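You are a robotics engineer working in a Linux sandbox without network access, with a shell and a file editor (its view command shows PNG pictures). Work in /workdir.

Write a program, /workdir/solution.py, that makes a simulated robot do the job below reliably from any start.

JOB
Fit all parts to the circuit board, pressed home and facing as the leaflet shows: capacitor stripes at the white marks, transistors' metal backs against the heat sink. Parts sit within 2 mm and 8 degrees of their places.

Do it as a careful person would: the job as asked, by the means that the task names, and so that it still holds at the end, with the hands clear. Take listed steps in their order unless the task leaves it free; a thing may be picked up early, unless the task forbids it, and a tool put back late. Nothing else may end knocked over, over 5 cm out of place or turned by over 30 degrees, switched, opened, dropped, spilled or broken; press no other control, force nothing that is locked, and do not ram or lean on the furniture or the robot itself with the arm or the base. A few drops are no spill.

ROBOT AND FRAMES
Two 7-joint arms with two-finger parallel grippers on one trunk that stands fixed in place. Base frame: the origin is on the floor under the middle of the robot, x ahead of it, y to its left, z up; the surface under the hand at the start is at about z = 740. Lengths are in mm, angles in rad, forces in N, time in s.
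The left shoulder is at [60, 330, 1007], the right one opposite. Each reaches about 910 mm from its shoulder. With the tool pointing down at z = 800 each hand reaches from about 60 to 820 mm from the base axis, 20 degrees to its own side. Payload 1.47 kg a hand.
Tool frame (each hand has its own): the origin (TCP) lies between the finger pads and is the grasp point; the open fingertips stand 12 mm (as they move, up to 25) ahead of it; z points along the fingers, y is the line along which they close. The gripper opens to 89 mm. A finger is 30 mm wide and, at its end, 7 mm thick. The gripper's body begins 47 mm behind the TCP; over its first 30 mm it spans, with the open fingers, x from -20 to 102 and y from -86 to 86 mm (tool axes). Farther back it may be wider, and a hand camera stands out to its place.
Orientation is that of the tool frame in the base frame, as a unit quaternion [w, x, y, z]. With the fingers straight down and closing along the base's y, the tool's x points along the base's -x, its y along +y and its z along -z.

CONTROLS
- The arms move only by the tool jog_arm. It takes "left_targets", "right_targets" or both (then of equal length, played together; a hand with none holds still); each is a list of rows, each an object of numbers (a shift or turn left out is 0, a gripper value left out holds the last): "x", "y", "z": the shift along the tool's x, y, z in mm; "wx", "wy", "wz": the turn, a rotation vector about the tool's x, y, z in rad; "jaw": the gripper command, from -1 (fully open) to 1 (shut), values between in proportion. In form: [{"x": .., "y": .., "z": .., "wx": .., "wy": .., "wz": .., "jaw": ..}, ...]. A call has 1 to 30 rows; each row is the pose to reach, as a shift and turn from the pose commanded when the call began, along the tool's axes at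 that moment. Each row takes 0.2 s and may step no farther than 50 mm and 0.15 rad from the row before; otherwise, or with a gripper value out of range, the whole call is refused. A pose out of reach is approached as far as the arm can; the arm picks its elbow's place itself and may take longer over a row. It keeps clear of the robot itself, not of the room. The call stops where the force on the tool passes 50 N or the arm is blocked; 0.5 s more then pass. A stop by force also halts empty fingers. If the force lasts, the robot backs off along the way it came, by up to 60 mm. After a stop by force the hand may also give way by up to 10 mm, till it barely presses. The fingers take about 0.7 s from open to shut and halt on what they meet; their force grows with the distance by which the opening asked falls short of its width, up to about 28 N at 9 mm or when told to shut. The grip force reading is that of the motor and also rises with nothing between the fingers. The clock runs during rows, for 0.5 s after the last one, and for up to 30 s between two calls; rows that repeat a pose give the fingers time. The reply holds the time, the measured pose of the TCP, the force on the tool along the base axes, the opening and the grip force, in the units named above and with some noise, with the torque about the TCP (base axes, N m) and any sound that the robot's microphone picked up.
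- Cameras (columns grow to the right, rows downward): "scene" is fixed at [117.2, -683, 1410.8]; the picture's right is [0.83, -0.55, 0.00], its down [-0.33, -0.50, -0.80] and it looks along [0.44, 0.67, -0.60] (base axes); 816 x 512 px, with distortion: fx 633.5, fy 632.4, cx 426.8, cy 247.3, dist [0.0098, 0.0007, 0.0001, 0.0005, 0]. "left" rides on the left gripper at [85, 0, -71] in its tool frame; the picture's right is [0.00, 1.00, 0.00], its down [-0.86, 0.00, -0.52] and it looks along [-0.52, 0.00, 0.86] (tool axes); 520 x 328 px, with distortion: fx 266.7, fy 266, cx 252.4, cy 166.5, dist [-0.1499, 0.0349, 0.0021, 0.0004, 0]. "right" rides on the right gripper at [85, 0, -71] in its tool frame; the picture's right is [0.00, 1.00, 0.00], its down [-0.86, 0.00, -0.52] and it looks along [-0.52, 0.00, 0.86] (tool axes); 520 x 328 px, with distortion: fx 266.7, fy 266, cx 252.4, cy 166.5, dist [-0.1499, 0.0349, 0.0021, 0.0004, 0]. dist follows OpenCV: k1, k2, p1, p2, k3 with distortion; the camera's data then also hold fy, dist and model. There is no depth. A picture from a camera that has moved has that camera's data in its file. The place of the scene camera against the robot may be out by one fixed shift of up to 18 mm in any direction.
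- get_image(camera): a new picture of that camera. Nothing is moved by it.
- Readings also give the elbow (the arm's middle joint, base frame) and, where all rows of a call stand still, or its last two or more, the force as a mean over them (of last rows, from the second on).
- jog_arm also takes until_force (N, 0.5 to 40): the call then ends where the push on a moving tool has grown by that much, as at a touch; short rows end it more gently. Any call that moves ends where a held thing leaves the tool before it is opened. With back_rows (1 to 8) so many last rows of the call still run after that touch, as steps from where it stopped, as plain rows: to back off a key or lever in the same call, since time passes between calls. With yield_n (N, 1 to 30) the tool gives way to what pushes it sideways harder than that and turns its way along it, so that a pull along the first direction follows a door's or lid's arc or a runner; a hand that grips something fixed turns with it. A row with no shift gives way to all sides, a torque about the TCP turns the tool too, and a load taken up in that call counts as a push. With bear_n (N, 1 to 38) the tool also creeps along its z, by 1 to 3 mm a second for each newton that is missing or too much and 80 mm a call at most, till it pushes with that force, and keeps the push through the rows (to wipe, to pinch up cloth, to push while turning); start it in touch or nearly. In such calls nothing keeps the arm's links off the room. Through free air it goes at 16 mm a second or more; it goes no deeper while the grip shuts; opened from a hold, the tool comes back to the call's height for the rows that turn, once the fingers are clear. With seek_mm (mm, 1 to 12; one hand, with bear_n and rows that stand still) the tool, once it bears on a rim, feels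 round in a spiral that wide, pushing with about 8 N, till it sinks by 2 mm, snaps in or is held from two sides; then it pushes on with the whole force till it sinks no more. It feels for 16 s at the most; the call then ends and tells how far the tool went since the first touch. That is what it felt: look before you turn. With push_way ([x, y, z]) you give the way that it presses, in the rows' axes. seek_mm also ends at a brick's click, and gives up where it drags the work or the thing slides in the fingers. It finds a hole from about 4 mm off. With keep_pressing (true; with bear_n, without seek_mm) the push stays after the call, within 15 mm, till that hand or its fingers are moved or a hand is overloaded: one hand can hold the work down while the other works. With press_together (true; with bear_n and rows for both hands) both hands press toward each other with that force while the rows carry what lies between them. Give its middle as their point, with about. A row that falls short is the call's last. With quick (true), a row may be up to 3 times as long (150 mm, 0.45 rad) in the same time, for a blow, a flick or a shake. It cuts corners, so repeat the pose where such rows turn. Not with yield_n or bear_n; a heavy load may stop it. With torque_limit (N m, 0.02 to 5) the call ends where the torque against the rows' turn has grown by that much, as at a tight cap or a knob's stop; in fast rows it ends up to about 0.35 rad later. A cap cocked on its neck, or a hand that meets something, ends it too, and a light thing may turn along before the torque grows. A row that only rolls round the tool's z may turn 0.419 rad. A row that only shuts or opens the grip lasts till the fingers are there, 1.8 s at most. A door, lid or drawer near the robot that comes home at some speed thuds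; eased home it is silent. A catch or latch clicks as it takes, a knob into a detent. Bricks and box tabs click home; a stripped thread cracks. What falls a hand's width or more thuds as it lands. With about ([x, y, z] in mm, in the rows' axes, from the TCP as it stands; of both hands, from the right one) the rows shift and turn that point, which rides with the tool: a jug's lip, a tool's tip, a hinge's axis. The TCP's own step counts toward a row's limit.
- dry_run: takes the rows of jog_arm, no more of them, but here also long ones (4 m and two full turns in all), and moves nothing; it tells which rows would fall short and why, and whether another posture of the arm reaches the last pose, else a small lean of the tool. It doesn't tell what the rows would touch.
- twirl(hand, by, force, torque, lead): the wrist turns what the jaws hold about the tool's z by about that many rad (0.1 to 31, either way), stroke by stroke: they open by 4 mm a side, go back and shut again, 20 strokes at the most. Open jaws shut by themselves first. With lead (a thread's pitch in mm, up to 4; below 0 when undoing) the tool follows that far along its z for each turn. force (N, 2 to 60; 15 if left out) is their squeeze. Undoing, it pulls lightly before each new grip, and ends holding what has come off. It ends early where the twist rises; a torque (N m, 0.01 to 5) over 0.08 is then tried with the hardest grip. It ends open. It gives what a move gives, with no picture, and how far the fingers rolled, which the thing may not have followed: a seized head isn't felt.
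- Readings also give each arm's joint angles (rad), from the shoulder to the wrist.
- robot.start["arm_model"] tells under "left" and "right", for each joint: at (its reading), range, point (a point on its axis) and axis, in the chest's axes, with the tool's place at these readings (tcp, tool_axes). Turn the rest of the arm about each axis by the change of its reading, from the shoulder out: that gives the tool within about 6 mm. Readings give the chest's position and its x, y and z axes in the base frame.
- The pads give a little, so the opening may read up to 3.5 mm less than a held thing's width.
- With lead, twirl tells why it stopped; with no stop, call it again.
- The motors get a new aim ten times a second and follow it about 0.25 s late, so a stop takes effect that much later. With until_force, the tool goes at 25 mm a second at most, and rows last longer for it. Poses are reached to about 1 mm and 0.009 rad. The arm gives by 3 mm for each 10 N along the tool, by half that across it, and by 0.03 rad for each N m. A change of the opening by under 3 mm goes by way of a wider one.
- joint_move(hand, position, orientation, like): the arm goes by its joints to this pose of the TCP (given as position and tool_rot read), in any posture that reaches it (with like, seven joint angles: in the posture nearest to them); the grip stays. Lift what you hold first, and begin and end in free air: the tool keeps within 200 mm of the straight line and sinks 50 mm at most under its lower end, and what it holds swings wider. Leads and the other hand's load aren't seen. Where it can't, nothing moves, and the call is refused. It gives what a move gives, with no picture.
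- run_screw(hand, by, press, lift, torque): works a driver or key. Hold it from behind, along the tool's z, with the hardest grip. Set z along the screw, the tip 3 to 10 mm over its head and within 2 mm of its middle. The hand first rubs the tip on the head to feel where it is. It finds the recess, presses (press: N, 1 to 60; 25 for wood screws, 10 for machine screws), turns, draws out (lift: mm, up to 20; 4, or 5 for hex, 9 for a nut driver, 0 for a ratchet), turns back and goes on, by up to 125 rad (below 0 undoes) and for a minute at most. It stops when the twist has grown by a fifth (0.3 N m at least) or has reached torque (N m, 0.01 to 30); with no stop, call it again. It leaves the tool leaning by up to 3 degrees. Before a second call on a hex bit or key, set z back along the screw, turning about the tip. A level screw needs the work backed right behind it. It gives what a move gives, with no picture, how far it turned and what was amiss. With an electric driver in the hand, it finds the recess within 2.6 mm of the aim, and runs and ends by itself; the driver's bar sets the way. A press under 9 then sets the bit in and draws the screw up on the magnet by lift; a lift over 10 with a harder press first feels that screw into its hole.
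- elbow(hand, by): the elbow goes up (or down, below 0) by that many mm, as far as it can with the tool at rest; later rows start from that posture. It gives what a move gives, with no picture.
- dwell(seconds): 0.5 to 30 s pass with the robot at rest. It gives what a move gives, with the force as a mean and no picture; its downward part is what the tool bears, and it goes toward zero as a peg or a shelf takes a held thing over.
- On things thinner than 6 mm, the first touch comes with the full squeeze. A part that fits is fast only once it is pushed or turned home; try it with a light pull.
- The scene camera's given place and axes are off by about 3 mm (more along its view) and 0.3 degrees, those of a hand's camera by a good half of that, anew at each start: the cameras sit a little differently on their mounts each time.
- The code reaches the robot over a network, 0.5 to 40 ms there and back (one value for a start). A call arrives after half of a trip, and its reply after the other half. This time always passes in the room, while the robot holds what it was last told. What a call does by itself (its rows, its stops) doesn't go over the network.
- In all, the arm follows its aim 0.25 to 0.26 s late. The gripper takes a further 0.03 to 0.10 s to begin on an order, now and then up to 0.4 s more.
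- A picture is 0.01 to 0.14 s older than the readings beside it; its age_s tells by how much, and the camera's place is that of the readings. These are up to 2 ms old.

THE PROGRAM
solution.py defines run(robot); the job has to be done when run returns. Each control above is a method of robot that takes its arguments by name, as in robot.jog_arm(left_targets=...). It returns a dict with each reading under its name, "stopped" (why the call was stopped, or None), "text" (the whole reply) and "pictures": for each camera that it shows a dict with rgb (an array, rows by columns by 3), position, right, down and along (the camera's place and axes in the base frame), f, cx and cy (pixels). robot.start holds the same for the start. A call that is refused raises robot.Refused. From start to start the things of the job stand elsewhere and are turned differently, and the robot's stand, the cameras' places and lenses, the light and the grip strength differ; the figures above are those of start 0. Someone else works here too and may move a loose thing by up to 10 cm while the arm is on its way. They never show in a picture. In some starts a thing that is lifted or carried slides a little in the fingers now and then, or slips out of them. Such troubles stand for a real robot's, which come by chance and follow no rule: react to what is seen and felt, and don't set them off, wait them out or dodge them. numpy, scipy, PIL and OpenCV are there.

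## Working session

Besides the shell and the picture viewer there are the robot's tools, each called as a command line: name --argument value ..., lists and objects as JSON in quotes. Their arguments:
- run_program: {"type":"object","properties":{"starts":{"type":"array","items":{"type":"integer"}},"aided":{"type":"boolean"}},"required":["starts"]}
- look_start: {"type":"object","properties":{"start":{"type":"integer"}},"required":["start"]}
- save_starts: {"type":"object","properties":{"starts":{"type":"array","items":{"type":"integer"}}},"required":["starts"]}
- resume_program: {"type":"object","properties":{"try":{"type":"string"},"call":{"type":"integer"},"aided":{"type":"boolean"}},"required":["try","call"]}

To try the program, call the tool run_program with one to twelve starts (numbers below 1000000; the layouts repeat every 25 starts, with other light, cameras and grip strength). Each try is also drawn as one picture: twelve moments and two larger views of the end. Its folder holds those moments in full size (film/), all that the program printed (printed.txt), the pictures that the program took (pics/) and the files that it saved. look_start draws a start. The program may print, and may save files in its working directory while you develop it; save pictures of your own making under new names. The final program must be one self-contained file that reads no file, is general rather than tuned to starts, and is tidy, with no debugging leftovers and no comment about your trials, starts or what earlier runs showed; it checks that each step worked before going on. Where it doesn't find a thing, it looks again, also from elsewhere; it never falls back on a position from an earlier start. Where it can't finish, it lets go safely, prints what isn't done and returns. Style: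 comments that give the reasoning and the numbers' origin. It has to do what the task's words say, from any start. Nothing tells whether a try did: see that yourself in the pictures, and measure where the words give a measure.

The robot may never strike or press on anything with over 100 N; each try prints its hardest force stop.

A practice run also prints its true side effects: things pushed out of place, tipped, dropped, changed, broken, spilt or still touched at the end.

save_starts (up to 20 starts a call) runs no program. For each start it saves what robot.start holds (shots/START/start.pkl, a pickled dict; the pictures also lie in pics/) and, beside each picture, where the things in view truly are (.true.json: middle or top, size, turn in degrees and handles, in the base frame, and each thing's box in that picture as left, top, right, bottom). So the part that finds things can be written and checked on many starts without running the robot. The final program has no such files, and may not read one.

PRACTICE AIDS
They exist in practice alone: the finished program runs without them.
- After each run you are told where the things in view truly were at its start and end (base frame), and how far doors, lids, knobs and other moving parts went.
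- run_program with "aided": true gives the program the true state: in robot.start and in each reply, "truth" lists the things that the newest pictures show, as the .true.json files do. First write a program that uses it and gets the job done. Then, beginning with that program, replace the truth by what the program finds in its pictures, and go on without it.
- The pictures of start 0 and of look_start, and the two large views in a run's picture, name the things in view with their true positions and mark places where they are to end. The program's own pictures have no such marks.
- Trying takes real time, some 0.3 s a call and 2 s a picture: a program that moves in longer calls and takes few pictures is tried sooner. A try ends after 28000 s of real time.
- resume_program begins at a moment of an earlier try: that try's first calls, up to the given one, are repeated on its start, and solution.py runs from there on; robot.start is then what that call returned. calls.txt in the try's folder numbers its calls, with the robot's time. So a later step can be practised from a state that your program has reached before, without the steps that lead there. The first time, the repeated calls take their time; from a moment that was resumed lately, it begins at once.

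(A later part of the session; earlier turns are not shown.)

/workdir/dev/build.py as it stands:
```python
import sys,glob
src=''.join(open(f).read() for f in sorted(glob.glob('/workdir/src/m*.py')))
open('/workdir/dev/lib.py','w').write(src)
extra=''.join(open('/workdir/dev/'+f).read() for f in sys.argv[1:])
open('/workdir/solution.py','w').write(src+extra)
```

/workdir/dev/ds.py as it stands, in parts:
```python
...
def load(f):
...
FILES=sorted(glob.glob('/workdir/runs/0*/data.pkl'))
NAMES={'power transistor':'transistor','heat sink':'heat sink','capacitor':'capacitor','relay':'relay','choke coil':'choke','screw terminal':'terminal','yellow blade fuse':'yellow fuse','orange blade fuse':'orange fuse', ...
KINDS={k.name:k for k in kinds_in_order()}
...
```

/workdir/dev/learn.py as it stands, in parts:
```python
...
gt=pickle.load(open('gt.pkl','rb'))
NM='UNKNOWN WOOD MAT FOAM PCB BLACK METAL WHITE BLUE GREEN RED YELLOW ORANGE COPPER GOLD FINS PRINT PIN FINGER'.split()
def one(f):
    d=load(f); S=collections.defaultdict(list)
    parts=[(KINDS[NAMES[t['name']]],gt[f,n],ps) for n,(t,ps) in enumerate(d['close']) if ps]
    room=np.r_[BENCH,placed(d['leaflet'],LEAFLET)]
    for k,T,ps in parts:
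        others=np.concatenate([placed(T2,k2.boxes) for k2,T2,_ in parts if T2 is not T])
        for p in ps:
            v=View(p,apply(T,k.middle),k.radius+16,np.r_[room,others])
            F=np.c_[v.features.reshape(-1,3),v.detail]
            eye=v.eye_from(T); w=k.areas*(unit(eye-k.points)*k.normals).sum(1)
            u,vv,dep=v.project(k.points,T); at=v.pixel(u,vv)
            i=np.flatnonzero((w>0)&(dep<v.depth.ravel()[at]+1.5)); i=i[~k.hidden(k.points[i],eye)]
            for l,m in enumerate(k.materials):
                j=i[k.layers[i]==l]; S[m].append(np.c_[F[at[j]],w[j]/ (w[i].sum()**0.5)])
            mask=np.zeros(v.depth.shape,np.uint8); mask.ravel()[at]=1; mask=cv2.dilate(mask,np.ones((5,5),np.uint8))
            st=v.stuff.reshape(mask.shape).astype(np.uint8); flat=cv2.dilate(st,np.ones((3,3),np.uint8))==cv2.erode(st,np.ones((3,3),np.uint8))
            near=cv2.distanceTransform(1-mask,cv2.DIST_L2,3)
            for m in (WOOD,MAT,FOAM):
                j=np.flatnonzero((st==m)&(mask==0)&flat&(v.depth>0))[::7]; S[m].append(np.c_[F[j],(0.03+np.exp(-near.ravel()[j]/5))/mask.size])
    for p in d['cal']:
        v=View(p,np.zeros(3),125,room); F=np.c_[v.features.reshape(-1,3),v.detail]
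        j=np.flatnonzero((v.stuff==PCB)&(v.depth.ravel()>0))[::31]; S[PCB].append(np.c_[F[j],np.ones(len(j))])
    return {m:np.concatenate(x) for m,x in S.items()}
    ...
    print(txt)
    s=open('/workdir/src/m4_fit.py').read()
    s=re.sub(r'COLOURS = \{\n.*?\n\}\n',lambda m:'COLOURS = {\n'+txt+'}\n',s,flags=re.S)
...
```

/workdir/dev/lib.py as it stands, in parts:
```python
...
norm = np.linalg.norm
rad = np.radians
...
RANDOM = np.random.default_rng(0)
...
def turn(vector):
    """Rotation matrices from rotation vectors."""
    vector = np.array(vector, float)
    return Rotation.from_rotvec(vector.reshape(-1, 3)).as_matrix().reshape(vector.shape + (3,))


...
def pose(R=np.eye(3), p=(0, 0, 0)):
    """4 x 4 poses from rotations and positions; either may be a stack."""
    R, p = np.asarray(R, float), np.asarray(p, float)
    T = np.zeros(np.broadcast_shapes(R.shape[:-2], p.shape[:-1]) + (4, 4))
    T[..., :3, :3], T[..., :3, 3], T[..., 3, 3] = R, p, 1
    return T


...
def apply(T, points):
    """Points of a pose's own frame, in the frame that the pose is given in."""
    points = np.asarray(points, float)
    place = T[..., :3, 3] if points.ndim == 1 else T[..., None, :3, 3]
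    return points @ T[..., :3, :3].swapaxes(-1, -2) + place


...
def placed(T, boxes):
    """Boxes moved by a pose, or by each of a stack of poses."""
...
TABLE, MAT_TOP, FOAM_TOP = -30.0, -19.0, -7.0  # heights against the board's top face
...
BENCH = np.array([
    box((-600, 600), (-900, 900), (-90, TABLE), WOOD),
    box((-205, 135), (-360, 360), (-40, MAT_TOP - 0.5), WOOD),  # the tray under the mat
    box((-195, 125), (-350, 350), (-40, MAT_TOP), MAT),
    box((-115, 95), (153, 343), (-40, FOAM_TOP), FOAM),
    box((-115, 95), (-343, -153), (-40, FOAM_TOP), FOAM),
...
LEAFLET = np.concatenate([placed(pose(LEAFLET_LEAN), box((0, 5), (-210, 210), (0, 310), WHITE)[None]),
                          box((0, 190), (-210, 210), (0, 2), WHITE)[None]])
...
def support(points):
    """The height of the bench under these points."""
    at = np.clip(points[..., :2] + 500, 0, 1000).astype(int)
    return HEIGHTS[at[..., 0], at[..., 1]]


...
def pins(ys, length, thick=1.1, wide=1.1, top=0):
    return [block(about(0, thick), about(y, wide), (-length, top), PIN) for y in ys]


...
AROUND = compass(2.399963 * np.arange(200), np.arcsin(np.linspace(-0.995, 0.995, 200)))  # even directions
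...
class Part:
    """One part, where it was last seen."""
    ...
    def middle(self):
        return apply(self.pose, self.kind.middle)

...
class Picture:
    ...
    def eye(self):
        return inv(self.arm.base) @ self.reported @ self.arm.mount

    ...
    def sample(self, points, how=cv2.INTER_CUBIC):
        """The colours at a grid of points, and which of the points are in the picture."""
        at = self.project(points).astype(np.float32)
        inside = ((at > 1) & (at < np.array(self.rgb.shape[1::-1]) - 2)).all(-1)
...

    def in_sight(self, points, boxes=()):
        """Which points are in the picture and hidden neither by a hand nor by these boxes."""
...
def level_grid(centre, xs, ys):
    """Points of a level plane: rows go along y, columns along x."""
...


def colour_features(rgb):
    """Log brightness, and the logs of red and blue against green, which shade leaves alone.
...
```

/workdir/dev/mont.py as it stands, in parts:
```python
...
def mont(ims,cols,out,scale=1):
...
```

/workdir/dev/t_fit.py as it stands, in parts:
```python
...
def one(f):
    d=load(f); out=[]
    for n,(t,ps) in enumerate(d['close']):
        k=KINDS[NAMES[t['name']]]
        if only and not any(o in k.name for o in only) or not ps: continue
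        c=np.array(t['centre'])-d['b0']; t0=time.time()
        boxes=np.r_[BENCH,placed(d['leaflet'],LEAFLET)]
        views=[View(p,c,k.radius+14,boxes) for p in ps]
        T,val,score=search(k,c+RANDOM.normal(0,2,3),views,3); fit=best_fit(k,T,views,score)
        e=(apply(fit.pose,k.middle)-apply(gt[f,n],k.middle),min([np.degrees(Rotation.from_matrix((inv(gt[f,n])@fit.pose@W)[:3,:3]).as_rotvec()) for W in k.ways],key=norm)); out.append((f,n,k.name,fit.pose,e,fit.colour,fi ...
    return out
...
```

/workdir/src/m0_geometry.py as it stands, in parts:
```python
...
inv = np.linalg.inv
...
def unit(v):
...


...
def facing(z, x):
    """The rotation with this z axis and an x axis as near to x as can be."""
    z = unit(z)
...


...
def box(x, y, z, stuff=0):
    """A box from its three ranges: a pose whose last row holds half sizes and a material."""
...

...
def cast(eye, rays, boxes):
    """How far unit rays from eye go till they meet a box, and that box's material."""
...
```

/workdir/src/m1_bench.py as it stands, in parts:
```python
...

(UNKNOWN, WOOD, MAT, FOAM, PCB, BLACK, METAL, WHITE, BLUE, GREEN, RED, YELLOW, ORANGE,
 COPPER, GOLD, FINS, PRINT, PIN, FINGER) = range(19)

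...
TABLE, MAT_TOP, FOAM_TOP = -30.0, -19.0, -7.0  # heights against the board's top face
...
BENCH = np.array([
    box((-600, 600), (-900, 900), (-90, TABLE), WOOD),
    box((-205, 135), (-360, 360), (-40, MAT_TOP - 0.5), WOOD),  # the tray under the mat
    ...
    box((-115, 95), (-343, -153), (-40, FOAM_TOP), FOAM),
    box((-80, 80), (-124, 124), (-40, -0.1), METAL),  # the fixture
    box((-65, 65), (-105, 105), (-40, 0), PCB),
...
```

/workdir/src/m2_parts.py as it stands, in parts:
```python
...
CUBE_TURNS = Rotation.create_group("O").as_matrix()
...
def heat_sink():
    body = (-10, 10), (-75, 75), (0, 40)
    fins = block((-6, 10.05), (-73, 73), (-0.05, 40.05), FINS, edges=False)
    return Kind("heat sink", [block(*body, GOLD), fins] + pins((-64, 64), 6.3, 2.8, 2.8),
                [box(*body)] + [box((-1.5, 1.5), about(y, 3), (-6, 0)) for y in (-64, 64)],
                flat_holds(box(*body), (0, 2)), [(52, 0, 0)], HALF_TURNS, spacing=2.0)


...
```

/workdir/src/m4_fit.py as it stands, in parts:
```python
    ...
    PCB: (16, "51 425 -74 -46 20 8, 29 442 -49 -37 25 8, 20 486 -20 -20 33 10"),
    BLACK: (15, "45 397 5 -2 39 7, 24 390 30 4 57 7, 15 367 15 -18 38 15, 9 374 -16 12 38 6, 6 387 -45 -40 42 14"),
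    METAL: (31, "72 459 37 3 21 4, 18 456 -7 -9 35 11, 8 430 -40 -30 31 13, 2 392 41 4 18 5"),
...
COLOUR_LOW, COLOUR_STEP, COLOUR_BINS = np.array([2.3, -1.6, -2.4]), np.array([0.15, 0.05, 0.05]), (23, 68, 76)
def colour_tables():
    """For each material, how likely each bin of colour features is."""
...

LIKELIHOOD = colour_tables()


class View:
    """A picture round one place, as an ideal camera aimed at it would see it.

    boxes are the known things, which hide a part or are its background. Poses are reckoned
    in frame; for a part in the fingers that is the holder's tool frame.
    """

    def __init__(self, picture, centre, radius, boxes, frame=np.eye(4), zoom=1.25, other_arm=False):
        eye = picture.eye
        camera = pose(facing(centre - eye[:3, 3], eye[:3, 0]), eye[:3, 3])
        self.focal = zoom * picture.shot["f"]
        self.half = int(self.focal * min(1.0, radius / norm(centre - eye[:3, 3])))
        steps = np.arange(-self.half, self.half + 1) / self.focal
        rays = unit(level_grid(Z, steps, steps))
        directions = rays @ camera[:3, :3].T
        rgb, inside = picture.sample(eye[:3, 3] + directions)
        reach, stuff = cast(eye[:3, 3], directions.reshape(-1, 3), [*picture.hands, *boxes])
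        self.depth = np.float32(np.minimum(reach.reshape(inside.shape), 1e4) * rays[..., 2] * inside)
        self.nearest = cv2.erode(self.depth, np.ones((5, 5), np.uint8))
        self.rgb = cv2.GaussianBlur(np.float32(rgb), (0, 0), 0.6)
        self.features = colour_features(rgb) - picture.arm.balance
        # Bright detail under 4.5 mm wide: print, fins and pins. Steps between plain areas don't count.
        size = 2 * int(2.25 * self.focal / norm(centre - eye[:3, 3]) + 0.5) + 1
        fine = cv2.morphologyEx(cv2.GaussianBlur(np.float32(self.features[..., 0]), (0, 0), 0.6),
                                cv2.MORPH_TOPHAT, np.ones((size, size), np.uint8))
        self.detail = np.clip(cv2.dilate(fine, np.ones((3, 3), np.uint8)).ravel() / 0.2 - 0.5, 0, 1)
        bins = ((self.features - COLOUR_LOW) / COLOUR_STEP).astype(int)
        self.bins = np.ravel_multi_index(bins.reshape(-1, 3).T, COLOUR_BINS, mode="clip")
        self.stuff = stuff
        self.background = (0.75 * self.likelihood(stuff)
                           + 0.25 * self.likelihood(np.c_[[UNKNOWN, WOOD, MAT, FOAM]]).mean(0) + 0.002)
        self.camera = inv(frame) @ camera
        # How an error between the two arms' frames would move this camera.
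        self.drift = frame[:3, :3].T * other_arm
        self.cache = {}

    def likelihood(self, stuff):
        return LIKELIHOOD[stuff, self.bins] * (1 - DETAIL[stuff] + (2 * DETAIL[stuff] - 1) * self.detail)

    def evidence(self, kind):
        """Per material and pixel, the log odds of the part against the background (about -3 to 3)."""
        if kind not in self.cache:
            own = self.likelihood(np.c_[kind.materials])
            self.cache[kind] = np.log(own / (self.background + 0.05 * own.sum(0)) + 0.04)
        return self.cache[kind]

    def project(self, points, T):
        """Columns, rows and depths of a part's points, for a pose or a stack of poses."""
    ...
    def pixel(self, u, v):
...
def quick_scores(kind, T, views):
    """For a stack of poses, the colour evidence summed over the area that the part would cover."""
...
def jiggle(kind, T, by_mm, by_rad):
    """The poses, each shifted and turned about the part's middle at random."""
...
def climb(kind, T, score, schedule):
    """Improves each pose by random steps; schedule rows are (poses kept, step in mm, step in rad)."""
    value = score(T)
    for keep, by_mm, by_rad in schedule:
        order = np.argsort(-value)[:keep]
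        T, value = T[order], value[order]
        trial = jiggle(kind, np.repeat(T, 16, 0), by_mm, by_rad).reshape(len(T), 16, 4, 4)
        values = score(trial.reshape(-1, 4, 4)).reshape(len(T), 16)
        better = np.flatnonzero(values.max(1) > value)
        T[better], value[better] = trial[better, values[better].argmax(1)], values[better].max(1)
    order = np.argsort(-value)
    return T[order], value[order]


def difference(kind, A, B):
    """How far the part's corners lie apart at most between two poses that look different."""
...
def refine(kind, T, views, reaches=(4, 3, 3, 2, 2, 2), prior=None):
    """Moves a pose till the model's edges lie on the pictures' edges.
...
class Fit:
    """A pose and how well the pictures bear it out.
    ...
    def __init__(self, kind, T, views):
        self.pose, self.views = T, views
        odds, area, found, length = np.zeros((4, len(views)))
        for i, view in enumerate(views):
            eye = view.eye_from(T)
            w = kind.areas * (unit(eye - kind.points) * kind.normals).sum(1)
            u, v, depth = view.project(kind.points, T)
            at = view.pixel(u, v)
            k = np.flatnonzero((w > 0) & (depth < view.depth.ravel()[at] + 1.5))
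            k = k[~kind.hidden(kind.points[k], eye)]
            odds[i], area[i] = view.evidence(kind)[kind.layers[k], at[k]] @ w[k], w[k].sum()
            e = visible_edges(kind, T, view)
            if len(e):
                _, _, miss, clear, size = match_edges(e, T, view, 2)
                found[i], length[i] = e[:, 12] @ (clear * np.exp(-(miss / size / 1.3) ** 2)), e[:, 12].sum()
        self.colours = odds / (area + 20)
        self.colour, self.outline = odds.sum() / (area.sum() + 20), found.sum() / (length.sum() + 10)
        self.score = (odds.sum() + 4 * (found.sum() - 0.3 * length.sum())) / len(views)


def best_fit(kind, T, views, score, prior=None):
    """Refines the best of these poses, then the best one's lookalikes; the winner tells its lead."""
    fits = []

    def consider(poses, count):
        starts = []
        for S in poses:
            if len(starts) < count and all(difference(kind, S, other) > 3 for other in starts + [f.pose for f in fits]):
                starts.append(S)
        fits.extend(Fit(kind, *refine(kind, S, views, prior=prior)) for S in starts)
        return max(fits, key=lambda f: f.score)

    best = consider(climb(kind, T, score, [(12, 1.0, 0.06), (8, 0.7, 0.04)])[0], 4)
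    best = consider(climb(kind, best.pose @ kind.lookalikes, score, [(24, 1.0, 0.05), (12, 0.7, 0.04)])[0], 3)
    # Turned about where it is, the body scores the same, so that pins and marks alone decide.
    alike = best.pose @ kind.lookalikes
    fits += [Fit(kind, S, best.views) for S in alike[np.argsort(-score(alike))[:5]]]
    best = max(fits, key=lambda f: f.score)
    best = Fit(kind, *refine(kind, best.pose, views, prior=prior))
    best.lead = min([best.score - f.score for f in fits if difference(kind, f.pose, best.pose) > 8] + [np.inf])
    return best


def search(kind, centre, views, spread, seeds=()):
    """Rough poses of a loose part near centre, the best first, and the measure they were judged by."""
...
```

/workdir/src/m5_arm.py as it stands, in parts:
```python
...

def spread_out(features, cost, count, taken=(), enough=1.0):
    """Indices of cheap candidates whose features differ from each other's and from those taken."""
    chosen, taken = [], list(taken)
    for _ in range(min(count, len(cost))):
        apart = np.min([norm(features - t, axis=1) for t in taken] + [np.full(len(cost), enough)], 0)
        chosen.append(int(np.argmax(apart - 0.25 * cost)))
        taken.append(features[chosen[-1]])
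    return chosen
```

View /workdir/v/a.png

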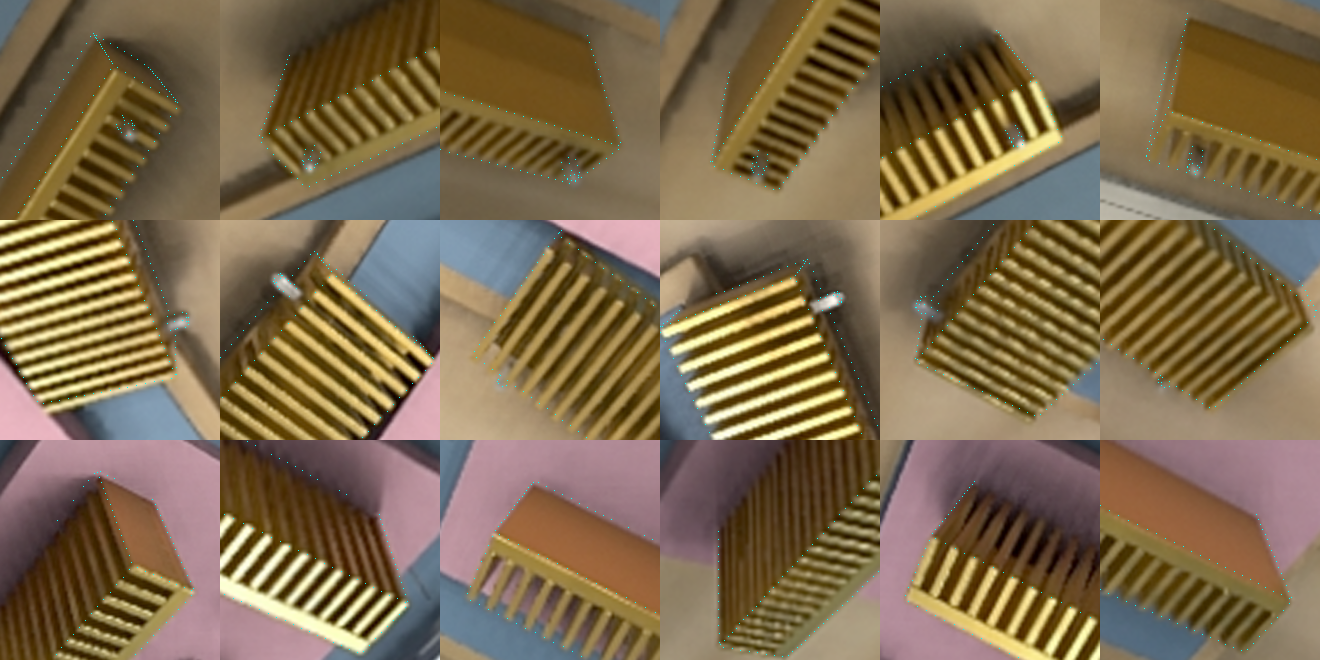

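```bash
cd /workdir; export OMP_NUM_THREADS=1 OPENBLAS_NUM_THREADS=1; python3 - <<'E'
s=open('src/m2_parts.py').read()
s=s.replace("body = (-10, 10), (-75, 75), (0, 40)","body = (-10, 10), (-74.7, 74.7), (0, 40)").replace("(-73, 73), (-0.05","(-72.7, 72.7), (-0.05")
open('src/m2_parts.py','w').write(s)
s=open('src/m4_fit.py').read()
a=s.index("def best_fit(")
s=s[:a]+'''def best_fit(kind, T, views, doubt, prior=None):
    """The best pose near one of these, or one of its lookalikes; it also tells its lead over the others.

    doubt(T) tells how unlikely poses are of themselves, as a share of the part's area.
    """
    fits = []

    def score(S):
        return quick_scores(kind, S, views) - kind.areas.sum() * doubt(S)

    def judge(S, views):
        fit = Fit(kind, S, views)
        fit.score -= kind.areas.sum() * doubt(S[None])[0]
        return fit

    def consider(poses, count):
        starts = []
        for S in poses:
            if len(starts) < count and all(difference(kind, S, other) > 3 for other in starts + [f.pose for f in fits]):
                starts.append(S)
        fits.extend(judge(*refine(kind, S, views, prior=prior)) for S in starts)
        return max(fits, key=lambda f: f.score)

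    best = consider(climb(kind, T, score, [(60, 3, 0.2), (40, 2.5, 0.15), (30, 2, 0.12), (20, 1.5, 0.1),
                                           (16, 1, 0.07), (12, 1, 0.06), (8, 0.7, 0.04)]), 4)
    best = consider(climb(kind, best.pose @ kind.lookalikes, score, [(24, 1, 0.05), (12, 0.7, 0.04)]), 3)
    # Turned about where it is, the body scores the same, so that pins and marks alone decide.
    alike = best.pose @ kind.lookalikes
    fits += [judge(S, best.views) for S in alike[np.argsort(-score(alike))[:5]]]
    best = judge(*refine(kind, max(fits, key=lambda f: f.score).pose, views, prior=prior))
    best.lead = min([best.score - f.score for f in fits if difference(kind, f.pose, best.pose) > 8] + [np.inf])
    return best


def fit_on_bench(kind, centre, views, spread, seeds=()):
    """Fits a part that rests on the bench near centre."""
    outer = kind.points[kind.few[::3]]

    def doubt(T):
        # Nothing floats, and nothing sinks in but pins, into the foam or the board.
        points = apply(T, outer)
        floor = support(points)
        over = points[..., 2] - floor
        sunk = np.where((outer[:, 2] < 0) & (floor > MAT_TOP), 0, -over).max(1)
        return 0.05 * np.maximum(sunk - 2, 0) + 0.01 * np.maximum(over.min(1) - 3, 0)

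    # Most parts rest on a face; some lean on an edge of the tray or of a foam pad.
    level = (turn(rad(np.arange(0, 90, 10))[:, None] * Z)[:, None] @ CUBE_TURNS).reshape(-1, 3, 3)
    R = np.r_[level, level, level, Rotation.random(600, RANDOM).as_matrix()]
    if kind.radius > 50:  # the heat sink does not stand on end
        R = np.tile(R[abs(R[:, 2, 1]) < 0.3], (3, 1, 1))
    T = jiggle(kind, pose(R, centre - R @ kind.middle), spread, 0.05)
    return best_fit(kind, np.concatenate([T] + [np.repeat(S[None], 3, 0) for S in seeds]), views, doubt)


def likely_places(kind, views):
    """Places above the bench where the pictures show a kind's colours, the clearest first."""
    grid = level_grid((0, 0, 0), np.arange(-300, 340, 4.0), np.arange(-560, 560, 4.0))
    grid = np.array([grid + (support(grid) + height)[..., None] * Z for height in (5, 12, 19)])
    layers = np.flatnonzero(np.bincount(kind.layers, kind.areas) > 0.2 * kind.areas.sum())
    total, count = 0, 0.7
    for view in views:
        size = int(view.focal / 300 * min(kind.radius, 25) * 0.7)  # the part's core from 300 mm
        odds = kind_odds = view.evidence(kind)[layers].max(0).reshape(view.depth.shape)
        u, v, depth = view.project(grid.reshape(-1, 3), np.eye(4))
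        at = view.pixel(u, v)
        weight = (1 < depth) * (depth < view.depth.ravel()[at]) * np.minimum(1, 330 / abs(depth)) ** 3
        total, count = total + weight * cv2.blur(odds, (size, size)).ravel()[at], count + weight
    value = (total / count).reshape(grid.shape[:3])
    grid = grid.reshape(-1, 3)
    value = value.ravel()
    while value.max() > -0.5:
        place = grid[value.argmax()]
        yield place, value.max()
        value[norm(grid - place, axis=1) < 22] = -np.inf
'''
s=s.replace("    order = np.argsort(-value)\n    return T[order], value[order]\n","    return T[np.argsort(-value)]\n")
open('src/m4_fit.py','w').write(s)
s=open('dev/t_fit.py').read()
s=s.replace("T,val,score=search(k,c+RANDOM.normal(0,2,3),views,3); fit=best_fit(k,T,views,score)","fit=fit_on_bench(k,c+RANDOM.normal(0,2,3),views,3)")
open('dev/t_fit.py','w').write(s)
E
cat > dev/t_sur.py <<'E'
from ds import *
import multiprocessing as mp
def one(f):
    d=load(f); t0=time.time(); room=np.r_[BENCH,placed(d['leaflet'],LEAFLET)]
    views=[]
    for p in d['sur']+d['cal'][::3]:
        e=p.eye; c=e[:3,3]+e[:3,2]*300; views.append(View(p,c,1e4,room,zoom=0.9))
    out=f.split('/')[3]+' %.1fs '%(time.time()-t0)
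    for k in KINDS.values():
        tr=[np.array(t['centre'])-d['b0'] for t in d['truth'] if NAMES.get(t['name'])==k.name]
        out+='\n   '+k.name[:6]+' '
        for (pl,v),_ in zip(likely_places(k,views),range(len(k.homes)+3)):
            dd=min(norm(pl-t) for t in tr); out+=f'{v:.1f}({dd:.0f}) ' if dd<20 else f'[{v:.1f} {pl[0]:.0f},{pl[1]:.0f}] '
        for v in views: v.cache.clear()
    return out+' %.1fs'%(time.time()-t0)
with mp.Pool(2) as P:
    for o in P.map(one,FILES): print(o.replace('\n','|'))
E
python3 dev/build.py x_collect.py; cd dev; python3 t_fit.py sink; python3 t_sur.py
```

```text
heat sink    11/11 dp [ 0.39 -0.15 -0.16] ±[0.85 0.2  0.49] da ±[0.37 1.98 0.31] colour [2.01 2.33] outl [0.32 0.46] lead [274. 301. 329.] t 0.9
009_start0 3.6s |   transi [2.3 -288,104] [2.3 -300,124] [2.0 -284,140] [2.0 -260,140] [1.9 -100,56] [1.8 -284,-100] [1.8 -284,-56] |   heat s [1.8 144,248] [1.7 136,224] 1.6(16) [1.6 132,200] |   capaci 2.2(7) [2.0 64,-112] [2.0 68,108] [2.0 -64,112] [2.0 -36,112] 1.9(7) |   relay [2.3 -288,104] [2.3 -300,124] [2.0 -284,140] [2.0 -260,140] |   choke [2.3 -288,116] [2.3 -300,96] [2.1 -300,136] [2.0 -272,100] |   termin 2.6(7) [1.3 72,-360] 0.7(10) [0.5 -20,32] [0.3 4,36] |   yellow 0.9(18) [0.7 132,200] 0.3(11) [0.3 156,280] |   orange 1.2(9) [0.2 -148,-272] [0.0 108,208] [0.0 240,-560] |   logic  [2.3 -288,112] [2.3 -300,92] [2.2 -300,132] [2.1 -264,140]  6.9s
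009_start11 3.5s |   transi [2.4 -276,-112] [2.4 -300,-108] [2.3 -300,-136] [2.3 -288,104] [2.2 -300,-168] [2.2 -300,132] [2.2 -300,156] |   heat s [2.5 144,152] 2.5(5) [2.5 148,188] [2.5 156,232] |   capaci [2.1 -40,112] [2.1 -68,112] [2.1 68,112] [2.0 -64,-112] [2.0 68,-112] [2.0 -36,-112] |   relay [2.4 -276,-112] [2.4 -300,-108] [2.3 -288,104] [2.2 -300,-136] |   choke [2.6 140,196] [2.6 148,152] [2.6 144,224] [2.5 148,180] |   termin 1.7(9) 0.3(10) [0.2 52,76] [0.0 12,100] [0.0 292,-560] |   yellow 2.4(10) [1.3 148,140] [1.2 128,144] [1.0 140,200] |   orange 1.9(12) [0.8 144,140] [0.8 268,264] [0.8 292,264] |   logic  [2.4 -276,-112] [2.4 -300,-112] [2.3 -300,-136] [2.3 -292,104]  6.6s
009_start18 3.7s |   transi [2.1 -272,420] [2.1 -272,348] [2.1 -272,388] [2.1 -268,296] [2.1 -276,444] [2.1 -268,368] [2.1 -268,328] |   heat s [2.5 160,152] [2.4 160,176] 1.9(20) [1.9 168,192] |   capaci 2.1(14) [2.0 -64,-112] [1.9 -72,104] [1.9 -72,-80] [1.9 -72,60] [1.8 -72,-4] |   relay [2.1 -272,412] [2.1 -272,388] [2.1 -272,348] [2.1 -272,436] |   choke [2.4 160,176] [2.3 160,148] [2.3 156,200] [2.1 -272,420] |   termin 2.1(11) 1.2(2) [0.8 -212,204] [0.7 -20,-104] [0.7 -12,-68] |   yellow 1.6(6) [1.2 332,144] [1.2 312,156] [1.2 288,168] |   orange 1.6(7) [0.2 256,140] [0.2 -140,-240] [0.1 156,136] |   logic  [2.1 -272,420] [2.1 -272,388] [2.1 -272,344] [2.1 -276,444]  7.2s
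009_start2 3.6s |   transi [1.8 -128,88] [1.7 -260,132] [1.6 -264,96] [1.6 -288,96] [1.6 -276,116] [1.4 104,388] [1.2 -280,140] |   heat s [1.8 152,228] [1.8 148,256] [1.7 164,240] [1.7 264,256] |   capaci 2.6(4) 2.4(6) 2.2(5) [1.9 -64,112] [1.9 -72,32] [1.8 -72,-20] |   relay [1.7 -256,128] [1.6 -264,96] [1.6 -288,96] [1.5 -276,116] |   choke [1.8 156,232] [1.8 148,256] [1.7 316,252] [1.7 264,256] |   termin 2.5(9) 2.3(5) 1.3(17) [0.7 12,-80] [0.1 -32,104] |   yellow 0.9(11) [0.6 256,216] [0.6 320,216] [0.2 164,220] |   orange 1.8(10) 0.3(17) [0.0 80,-360] [0.0 108,-360] |   logic  [1.7 -260,132] [1.7 -260,96] [1.6 -284,96] [1.6 -280,120]  6.6s
009_start22 3.3s |   transi [1.6 104,-180] [1.5 92,-180] 1.4(4) [1.3 -164,284] [1.3 124,-188] [1.0 -268,-56] [0.9 -296,-96] |   heat s 2.6(10) [2.6 68,200] [2.5 64,312] [2.5 68,268] |   capaci 2.3(2) [2.1 -68,-112] [2.0 -76,-560] [1.9 -52,-560] [1.9 -72,116] [1.9 -300,-12] |   relay 1.6(7) [1.2 124,-188] [1.2 92,-180] [1.2 -160,288] |   choke [2.6 68,196] [2.6 64,216] [2.6 68,236] [2.6 72,260] |   termin 2.4(7) 1.2(6) [0.6 16,-104] [0.6 12,-80] [0.4 -56,-52] |   yellow 2.0(5) [0.8 -124,60] [0.7 68,184] [0.2 72,220] |   orange [2.5 60,216] [2.5 68,252] [2.4 68,276] [2.3 68,316] |   logic  [1.6 112,-188] [1.2 92,-180] 1.1(3) [1.1 -300,32]  6.2s
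009_start24 3.4s |   transi [2.3 -260,348] [2.2 -260,324] [2.2 -276,260] [2.2 -260,300] [2.1 -288,344] [2.1 -288,316] [2.1 -300,260] |   heat s [2.3 68,320] 2.3(12) [2.3 72,212] [2.2 72,272] |   capaci 2.6(11) [2.0 -68,-112] [1.9 -72,40] [1.8 -72,104] [1.8 -72,-40] [1.8 -72,-84] |   relay [2.2 -260,348] [2.2 -260,324] [2.1 -276,260] [2.1 -260,300] |   choke [2.5 72,212] [2.5 68,320] [2.4 72,236] [2.4 72,260] |   termin 2.1(9) [1.2 220,-240] [1.2 224,-260] [1.2 220,-216] 1.0(2) |   yellow 1.7(13) [1.7 204,-64] [1.7 228,-64] [1.7 252,-64] |   orange [2.0 72,212] [1.9 72,248] [1.9 72,272] [1.9 72,184] |   logic  [2.2 -260,348] [2.2 -284,264] [2.2 -260,324] [2.2 -288,344]  6.5s
009_start3 3.4s |   transi [2.0 -276,-104] [2.0 -300,-52] [2.0 -276,-80] [2.0 -300,-80] [2.0 -300,-100] [1.9 -272,-56] [1.9 -256,-92] |   heat s [2.4 144,328] [2.4 144,300] 2.3(11) [2.2 -68,-384] |   capaci 2.3(9) [2.1 -68,-112] [2.0 68,-112] [1.8 -252,-560] [1.8 -296,-172] [1.8 -292,-28] |   relay [2.0 -276,-104] [2.0 -276,-80] [1.9 -300,-52] [1.9 -300,-80] |   choke [2.2 -68,-384] [2.1 144,284] [2.1 148,336] [2.1 -276,-100] |   termin 2.7(8) 1.5(10) [0.7 76,124] [0.6 -44,556] [0.6 56,120] |   yellow 1.0(8) [0.4 136,292] [0.3 136,332] [0.2 144,308] |   orange 2.4(3) [1.4 -60,-368] [0.6 -164,-24] [0.0 -144,-560] |   logic  [2.2 -300,-52] [2.1 -276,-68] [2.1 -300,-80] [2.1 -288,-100]  6.4s
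009_start4 3.4s |   transi [2.2 -284,116] [1.8 -264,136] [1.8 -184,-120] [1.8 -280,-100] [1.8 -300,-112] [1.8 -300,-88] [1.8 -280,-76] |   heat s [2.4 140,-56] [2.4 148,260] [2.4 156,280] 2.3(11) |   capaci 2.4(4) [2.0 -68,-112] [2.0 44,-112] [2.0 68,-112] [2.0 68,112] [2.0 44,112] |   relay [2.2 -284,116] [1.7 -264,136] [1.7 -280,-100] [1.7 -300,-112] |   choke [2.6 140,-56] [2.4 148,268] [2.3 128,336] [2.3 160,248] |   termin 2.2(8) 1.7(2) 0.8(16) [0.3 8,120] [0.3 44,-36] |   yellow 1.9(3) [0.3 120,364] [0.2 132,356] [0.2 160,248] |   orange 2.7(9) 1.1(15) [0.8 124,-60] [0.5 -56,-404] |   logic  [2.2 -284,116] [2.0 -264,136] [1.9 -288,-100] [1.9 -292,-68]  6.6s
009_start7 3.2s |   transi [1.9 -148,52] [1.7 -292,164] [1.6 -300,188] [1.4 -300,244] [1.3 -300,-228] [1.3 -300,144] [1.2 -300,-204] |   heat s [2.0 136,224] 1.9(8) [1.9 152,212] [1.6 148,188] |   capaci 2.4(9) 2.3(4) [2.0 -68,112] [2.0 -300,-128] [1.9 -280,-136] [1.9 -300,-148] |   relay [1.6 -292,164] [1.6 -300,188] [1.5 -148,52] [1.3 -300,244] |   choke [2.1 136,224] [2.0 148,248] [1.9 156,228] [1.9 152,204] |   termin 2.4(6) 1.6(3) [0.2 12,-84] [0.1 -32,104] [0.0 -100,-360] |   yellow 1.8(2) [1.4 156,236] [1.2 160,212] [1.1 144,248] |   orange 1.7(6) [0.1 -148,-236] [0.1 148,188] [0.0 -100,-360] |   logic  [1.6 -292,164] [1.6 -300,188] [1.5 -300,-108] [1.5 -300,244]  6.7s
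009_start8 3.7s |   transi [2.3 -260,-72] [2.3 -260,-96] [2.3 -272,-52] [2.3 -264,132] [2.3 -264,312] [2.2 -264,288] [2.2 -264,108] |   heat s [2.6 112,-164] [2.3 40,348] [1.6 -144,-64] [0.9 124,276] |   capaci 2.6(10) 2.6(10) 2.3(8) [2.1 -68,116] [2.0 68,112] 1.9(14) |   relay [2.3 -260,-72] [2.3 -260,-96] [2.3 -272,-52] [2.3 -264,132] |   choke [2.6 112,-164] [2.4 36,352] [2.3 -260,-72] [2.3 -260,-96] |   termin 2.3(5) 2.0(7) [0.0 24,-8] [0.0 252,-560] [0.0 276,-560] |   yellow 2.4(7) [1.6 36,352] 0.7(19) [0.4 -140,-60] |   orange 2.7(6) [0.7 104,-144] [0.5 40,344] [0.3 -144,-64] |   logic  [2.3 -264,-76] [2.3 -272,-52] [2.3 -256,-60] [2.3 -272,-100]  7.0s
009_start9 3.5s |   transi [2.4 -276,-104] [2.4 -296,-116] [2.3 -272,100] [2.3 -300,100] [2.3 -300,-140] [2.3 -296,-92] [2.2 -300,128] |   heat s [2.5 64,212] 2.5(4) [2.4 64,312] [2.2 -20,-384] |   capaci 2.0(7) [2.0 68,112] [2.0 -68,-112] [1.9 44,112] [1.9 -36,-112] [1.9 -72,112] |   relay [2.4 -276,-104] [2.3 -300,-104] [2.3 -272,100] [2.3 -300,100] |   choke [2.6 64,216] [2.5 64,316] [2.5 68,244] [2.4 -280,-112] |   termin 2.6(10) 0.6(14) 0.4(8) [0.1 -20,36] [0.1 56,72] |   yellow 1.3(14) [0.4 72,244] [0.3 -104,-72] 0.3(14) |   orange 2.3(4) [2.0 68,256] [1.7 60,228] [1.6 60,316] |   logic  [2.4 -280,-112] [2.4 -300,-100] [2.3 -300,-124] [2.3 -272,100]  7.2s
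```

```bash
cd /workdir; export OMP_NUM_THREADS=1 OPENBLAS_NUM_THREADS=1; python3 - <<'E'
s=open('src/m1_bench.py').read()
s=s.replace("(UNKNOWN, WOOD, MAT, FOAM, PCB, BLACK,","(UNKNOWN, WOOD, MAT, FOAM, PCB, STEEL, BLACK,").replace("range(19)","range(20)")
s=s.replace("box((-600, 600), (-900, 900), (-90, TABLE), WOOD)","box((-250, 600), (-900, 900), (-90, TABLE), WOOD)")
s=s.replace(", METAL)",", STEEL)")
open('src/m1_bench.py','w').write(s)
s=open('src/m4_fit.py').read()
s=s.replace("    BLACK: (",'    STEEL: (10, "100 480 0 0 40 8"),\n    BLACK: (')
a=s.index("    def __init__(self, picture, centre"); b=s.index("    def likelihood(")
s=s[:a]+'''    def __init__(self, picture, centre, radius, boxes, frame=np.eye(4), zoom=1.25, other_arm=False):
        eye = picture.eye
        self.eye, distance = eye[:3, 3], norm(centre - eye[:3, 3])
        camera = pose(facing(centre - self.eye, eye[:3, 0]), self.eye)
        self.camera = inv(frame) @ camera
        self.drift = frame[:3, :3].T * other_arm  # how an error between the arms' frames would move it
        self.focal = zoom * picture.shot["f"]
        self.half = int(self.focal * min(1.0, radius / distance))
        steps = np.arange(-self.half, self.half + 1) / self.focal
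        rays = unit(level_grid(Z, steps, steps))
        self.slant, self.rays = np.float32(rays[..., 2]), np.float32(rays @ camera[:3, :3].T)
        rgb, inside = picture.sample(self.eye + self.rays)
        self.rgb = cv2.GaussianBlur(np.float32(rgb), (0, 0), 0.6)
        self.features = colour_features(rgb) - picture.arm.balance
        bins = ((self.features - COLOUR_LOW) / COLOUR_STEP).astype(int)
        self.bins = np.ravel_multi_index(bins.reshape(-1, 3).T, COLOUR_BINS, mode="clip")
        # Bright detail under 4.5 mm wide: print, fins and pins. Steps between plain areas don't count.
        size = 2 * int(2.25 * self.focal / distance + 0.5) + 1
        fine = cv2.morphologyEx(cv2.GaussianBlur(np.float32(self.features[..., 0]), (0, 0), 0.6),
                                cv2.MORPH_TOPHAT, np.ones((size, size), np.uint8))
        self.detail = np.clip(cv2.dilate(fine, np.ones((3, 3), np.uint8)).ravel() / 0.2 - 0.5, 0, 1)
        self.anything = self.likelihood(np.c_[[UNKNOWN, WOOD, MAT, FOAM]]).mean(0) + 0.008
        self.depth, self.stuff = np.float32(1e4 * inside), np.zeros(inside.size, int)
        self.cover([*picture.hands, *boxes])

    def cover(self, boxes):
        """Takes in known things."""
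        reach, stuff = cast(self.eye, self.rays.reshape(-1, 3), boxes)
        depth = reach.reshape(self.depth.shape) * self.slant
        self.stuff = np.where((depth < self.depth).ravel(), stuff, self.stuff)
        self.depth = np.minimum(depth, self.depth)
        self.nearest = cv2.erode(self.depth, np.ones((5, 5), np.uint8))
        self.background = 0.75 * self.likelihood(self.stuff) + 0.25 * self.anything
        self.cache = {}

'''+s[b:]
s=s.replace('''        if kind not in self.cache:
            own = self.likelihood(np.c_[kind.materials])
            self.cache[kind] = np.log(own / (self.background + 0.05 * own.sum(0)) + 0.04)''','''        if kind not in self.cache:
            own = self.likelihood(np.c_[kind.materials])
            self.cache = {kind: np.float32(np.log(own / (self.background + 0.05 * own.sum(0)) + 0.04))}''')
a=s.index("def likely_places(")
s=s[:a]+'''def likely_places(kind, views):
    """Places above the bench where the pictures show a kind's main colour, the clearest first."""
    grid = level_grid((0, 0, 0), np.arange(-236, 320, 4.0), np.arange(-540, 540, 4.0)).reshape(-1, 3)
    grid = np.concatenate([grid + (support(grid) + height)[:, None] * Z for height in (5, 12, 19)])
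    total, count = 0, 0.7
    for view in views:
        size = int(view.focal / 300 * min(kind.radius, 25) * 0.7)  # the part's core, from 300 mm
        odds = view.evidence(kind)[np.bincount(kind.layers, kind.areas).argmax()].reshape(view.depth.shape)
        u, v, depth = view.project(grid, np.eye(4))
        at = view.pixel(u, v)
        weight = (1 < depth) * (depth < view.depth.ravel()[at]) * np.minimum(1, 330 / abs(depth)) ** 3
        total, count = total + weight * cv2.blur(odds, (size, size)).ravel()[at], count + weight
    value = total / count
    while value.max() > -0.5:
        place = grid[value.argmax()]
        yield place
        value[norm(grid - place, axis=1) < 18] = -np.inf


def best_views(pictures, place, radius, boxes, count=4):
    """Views of a place from those pictures that show it largest and from the most different sides."""
    pictures = [p for p in pictures if p.in_sight(place + 12 * AROUND[100::10], boxes).mean() > 0.6]
    rays = np.array([place - p.eye[:3, 3] for p in pictures]).reshape(-1, 3)
    chosen = spread_out(unit(rays), norm(rays, axis=1) / 80, count, enough=0.6)
    return [View(pictures[k], place, radius, boxes) for k in sorted(set(chosen))]


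def find_parts(kinds, pictures, boxes):
    """Parts of these kinds (one for each entry) in pictures of the bench; boxes are the known things.

    The kinds that are hardest to mistake go first; what they cover is then accounted for.
    """
    wide = [View(p, apply(p.eye, 300 * Z), np.inf, boxes, zoom=0.9) for p in pictures]
    found = []
    for kind in sorted(kinds, key=lambda kind: SEARCH_ORDER.index(kind.stuff) - kind.radius / 100):
        fits = []
        for place in itertools.islice(likely_places(kind, wide), 5):
            views = best_views(pictures, place, kind.radius * 1.3 + 20, boxes)
            if views:
                fits.append(fit_on_bench(kind, place, views, 1 + kind.radius / 5))
                if fits[-1].quality > 1:
                    break
        best = max(fits, key=lambda f: f.quality, default=None)
        if best and best.quality > 0.3:
            found.append(Part(kind, best.pose))
            found[-1].fit = best
            boxes = np.concatenate([boxes, found[-1].boxes()])
            for view in wide:
                view.cover(found[-1].boxes())
    return found
'''
s=s.replace("class View:","SEARCH_ORDER = [GOLD, BLUE, GREEN, YELLOW, ORANGE, COPPER, RED, BLACK]\n\n\nclass View:").replace("LIKELIHOOD = colour_tables()\n\n\nSEARCH","LIKELIHOOD = colour_tables()\nSEARCH")
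s=s.replace("        self.score = (odds","        self.quality = min(self.colour / (0.8 if kind.stuff == BLACK else 1.5), self.outline / 0.3)\n        self.score = (odds")
open('src/m4_fit.py','w').write(s)
s=open('src/m5_arm.py').read()
a=s.index("def spread_out(")
sp=s[a:]; open('src/m5_arm.py','w').write(s[:a].rstrip()+'\n')
s=open('src/m0_geometry.py').read(); open('src/m0_geometry.py','w').write(s+'\n\n'+sp)
s=open('dev/learn.py').read()
s=s.replace("PCB BLACK","PCB STEEL BLACK").replace("        j=np.flatnonzero((v.stuff==PCB)&(v.depth.ravel()>0))[::31]; S[PCB].append(np.c_[F[j],np.ones(len(j))])","        for m in (PCB,STEEL): j=np.flatnonzero((v.stuff==m)&(v.depth.ravel()>0))[::31]; S[m].append(np.c_[F[j],np.ones(len(j))])")
open('dev/learn.py','w').write(s)
E
cat > dev/t_sur.py <<'E'
from ds import *
import multiprocessing as mp
gt=pickle.load(open('gt.pkl','rb'))
def one(f):
    d=load(f); t0=time.time(); room=np.r_[BENCH,placed(d['leaflet'],LEAFLET)]
    found=find_parts([k for k in KINDS.values() for _ in k.homes],d['sur']+d['cal'][::3],room)
    out=f.split('/')[3][4:]+f' {len(found)} '
    for p in found:
        k=p.kind; c=(k.corners.max(0)+k.corners.min(0))/2
        tr=[np.array(t['centre'])-d['b0'] for t in d['truth'] if NAMES.get(t['name'])==k.name]
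        dd=min(norm(apply(p.pose,c)-t) for t in tr)
        if dd>4 or p.fit.quality<1: out+=f'{k.name[:4]} {dd:.0f}mm q{p.fit.quality:.1f}({p.fit.colour:.1f},{p.fit.outline:.2f},{len(p.fit.views)}v){p.middle.round() if dd>15 else ""}; '
    miss=[k.name for k in KINDS.values() if sum(p.kind is k for p in found)<len(k.homes)]
    return out+f' missing {miss} %.0fs'%(time.time()-t0)
with mp.Pool(2) as P:
    for o in P.map(one,FILES,1): print(o)
E
python3 dev/build.py x_collect.py; cd dev; python3 learn.py | grep STEEL:; python3 build.py x_collect.py; python3 t_sur.py
```

```text
    STEEL: (4, "87 500 0 -2 32 5, 10 447 -12 2 37 9, 3 409 -49 -31 40 15"),
start0 10 capa 4mm q1.5(2.2,0.46,2v); tran 549mm q1.0(1.8,0.30,1v)[ 274. -290.  -14.];  missing ['transistor', 'capacitor'] 24s
start11 11  missing ['transistor'] 24s
start18 15 heat 5mm q1.1(1.8,0.33,4v); logi 2mm q0.8(1.2,0.60,4v); tran 399mm q0.7(1.9,0.22,3v)[-264. -115.  -19.]; tran 403mm q0.8(1.9,0.23,3v)[-260. -136.  -21.]; tran 443mm q0.6(1.8,0.18,3v)[-261. -177.  -22.];  missing [] 36s
start2 11 rela 1mm q0.8(0.6,0.56,4v);  missing ['transistor', 'logic card'] 31s
start22 12 chok 2mm q1.0(1.5,0.55,2v);  missing ['transistor'] 32s
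start24 13 logi 1mm q1.0(1.4,0.59,4v); rela 444mm q0.3(0.4,0.09,2v)[ 243. -237.  -12.]; tran 260mm q0.5(1.7,0.14,3v)[-263.  156.  -23.]; tran 254mm q0.7(1.7,0.20,3v)[-260.  183.  -20.];  missing ['transistor'] 36s
start3 12 heat 26mm q1.2(1.7,0.45,4v)[133. 297. -10.]; tran 579mm q1.0(0.8,0.41,1v)[  83. -393.  -21.];  missing ['transistor', 'relay'] 33s
start4 11 chok 702mm q1.2(1.8,0.43,3v)[154. 267.  -6.];  missing ['transistor'] 33s
start7 14 oran 1mm q1.0(1.5,0.68,4v); tran 233mm q0.9(0.7,0.65,1v)[-26. 552.  -9.]; tran 200mm q1.1(0.9,0.54,1v)[-20. 518. -19.]; tran 33mm q0.5(0.4,0.45,3v)[ 11. 347. -13.];  missing ['transistor'] 47s
start8 12 term 5mm q1.5(2.2,0.52,4v); rela 84mm q0.7(1.5,0.20,3v)[-255. -116.  -13.]; tran 87mm q0.6(0.5,0.31,3v)[ 74. 343.   2.];  missing ['transistor'] 49s
start9 12 tran 264mm q0.9(0.7,0.46,4v)[-98. -64. -15.];  missing ['transistor'] 54s
```

```bash
cd /workdir/dev; export OMP_NUM_THREADS=1 OPENBLAS_NUM_THREADS=1; cat > t8.py <<'E'
from ds import *
f=[f for f in FILES if f'start{sys.argv[1]}/' in f][0]; d=load(f); k=KINDS[sys.argv[2]]; room=np.r_[BENCH,placed(d['leaflet'],LEAFLET)]
ims=[]
for p in d['sur']:
    v=View(p,apply(p.eye,300*Z),np.inf,room,zoom=.9); n=2*v.half+1
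    e=v.evidence(k)[0].reshape(n,n); im=v.rgb.astype(np.uint8).copy()
    st=v.stuff.reshape(n,n).astype(np.uint8); im[cv2.morphologyEx(st,cv2.MORPH_GRADIENT,np.ones((2,2),np.uint8))>0]=(255,255,0)
    im[(e>0.5)&(v.depth>0)]=(255,0,0); ims.append(im[85:-85])
mont(ims,3,'/workdir/v/a.png',.9)
E
python3 t8.py 0 transistor
```

```text
(no output)
```

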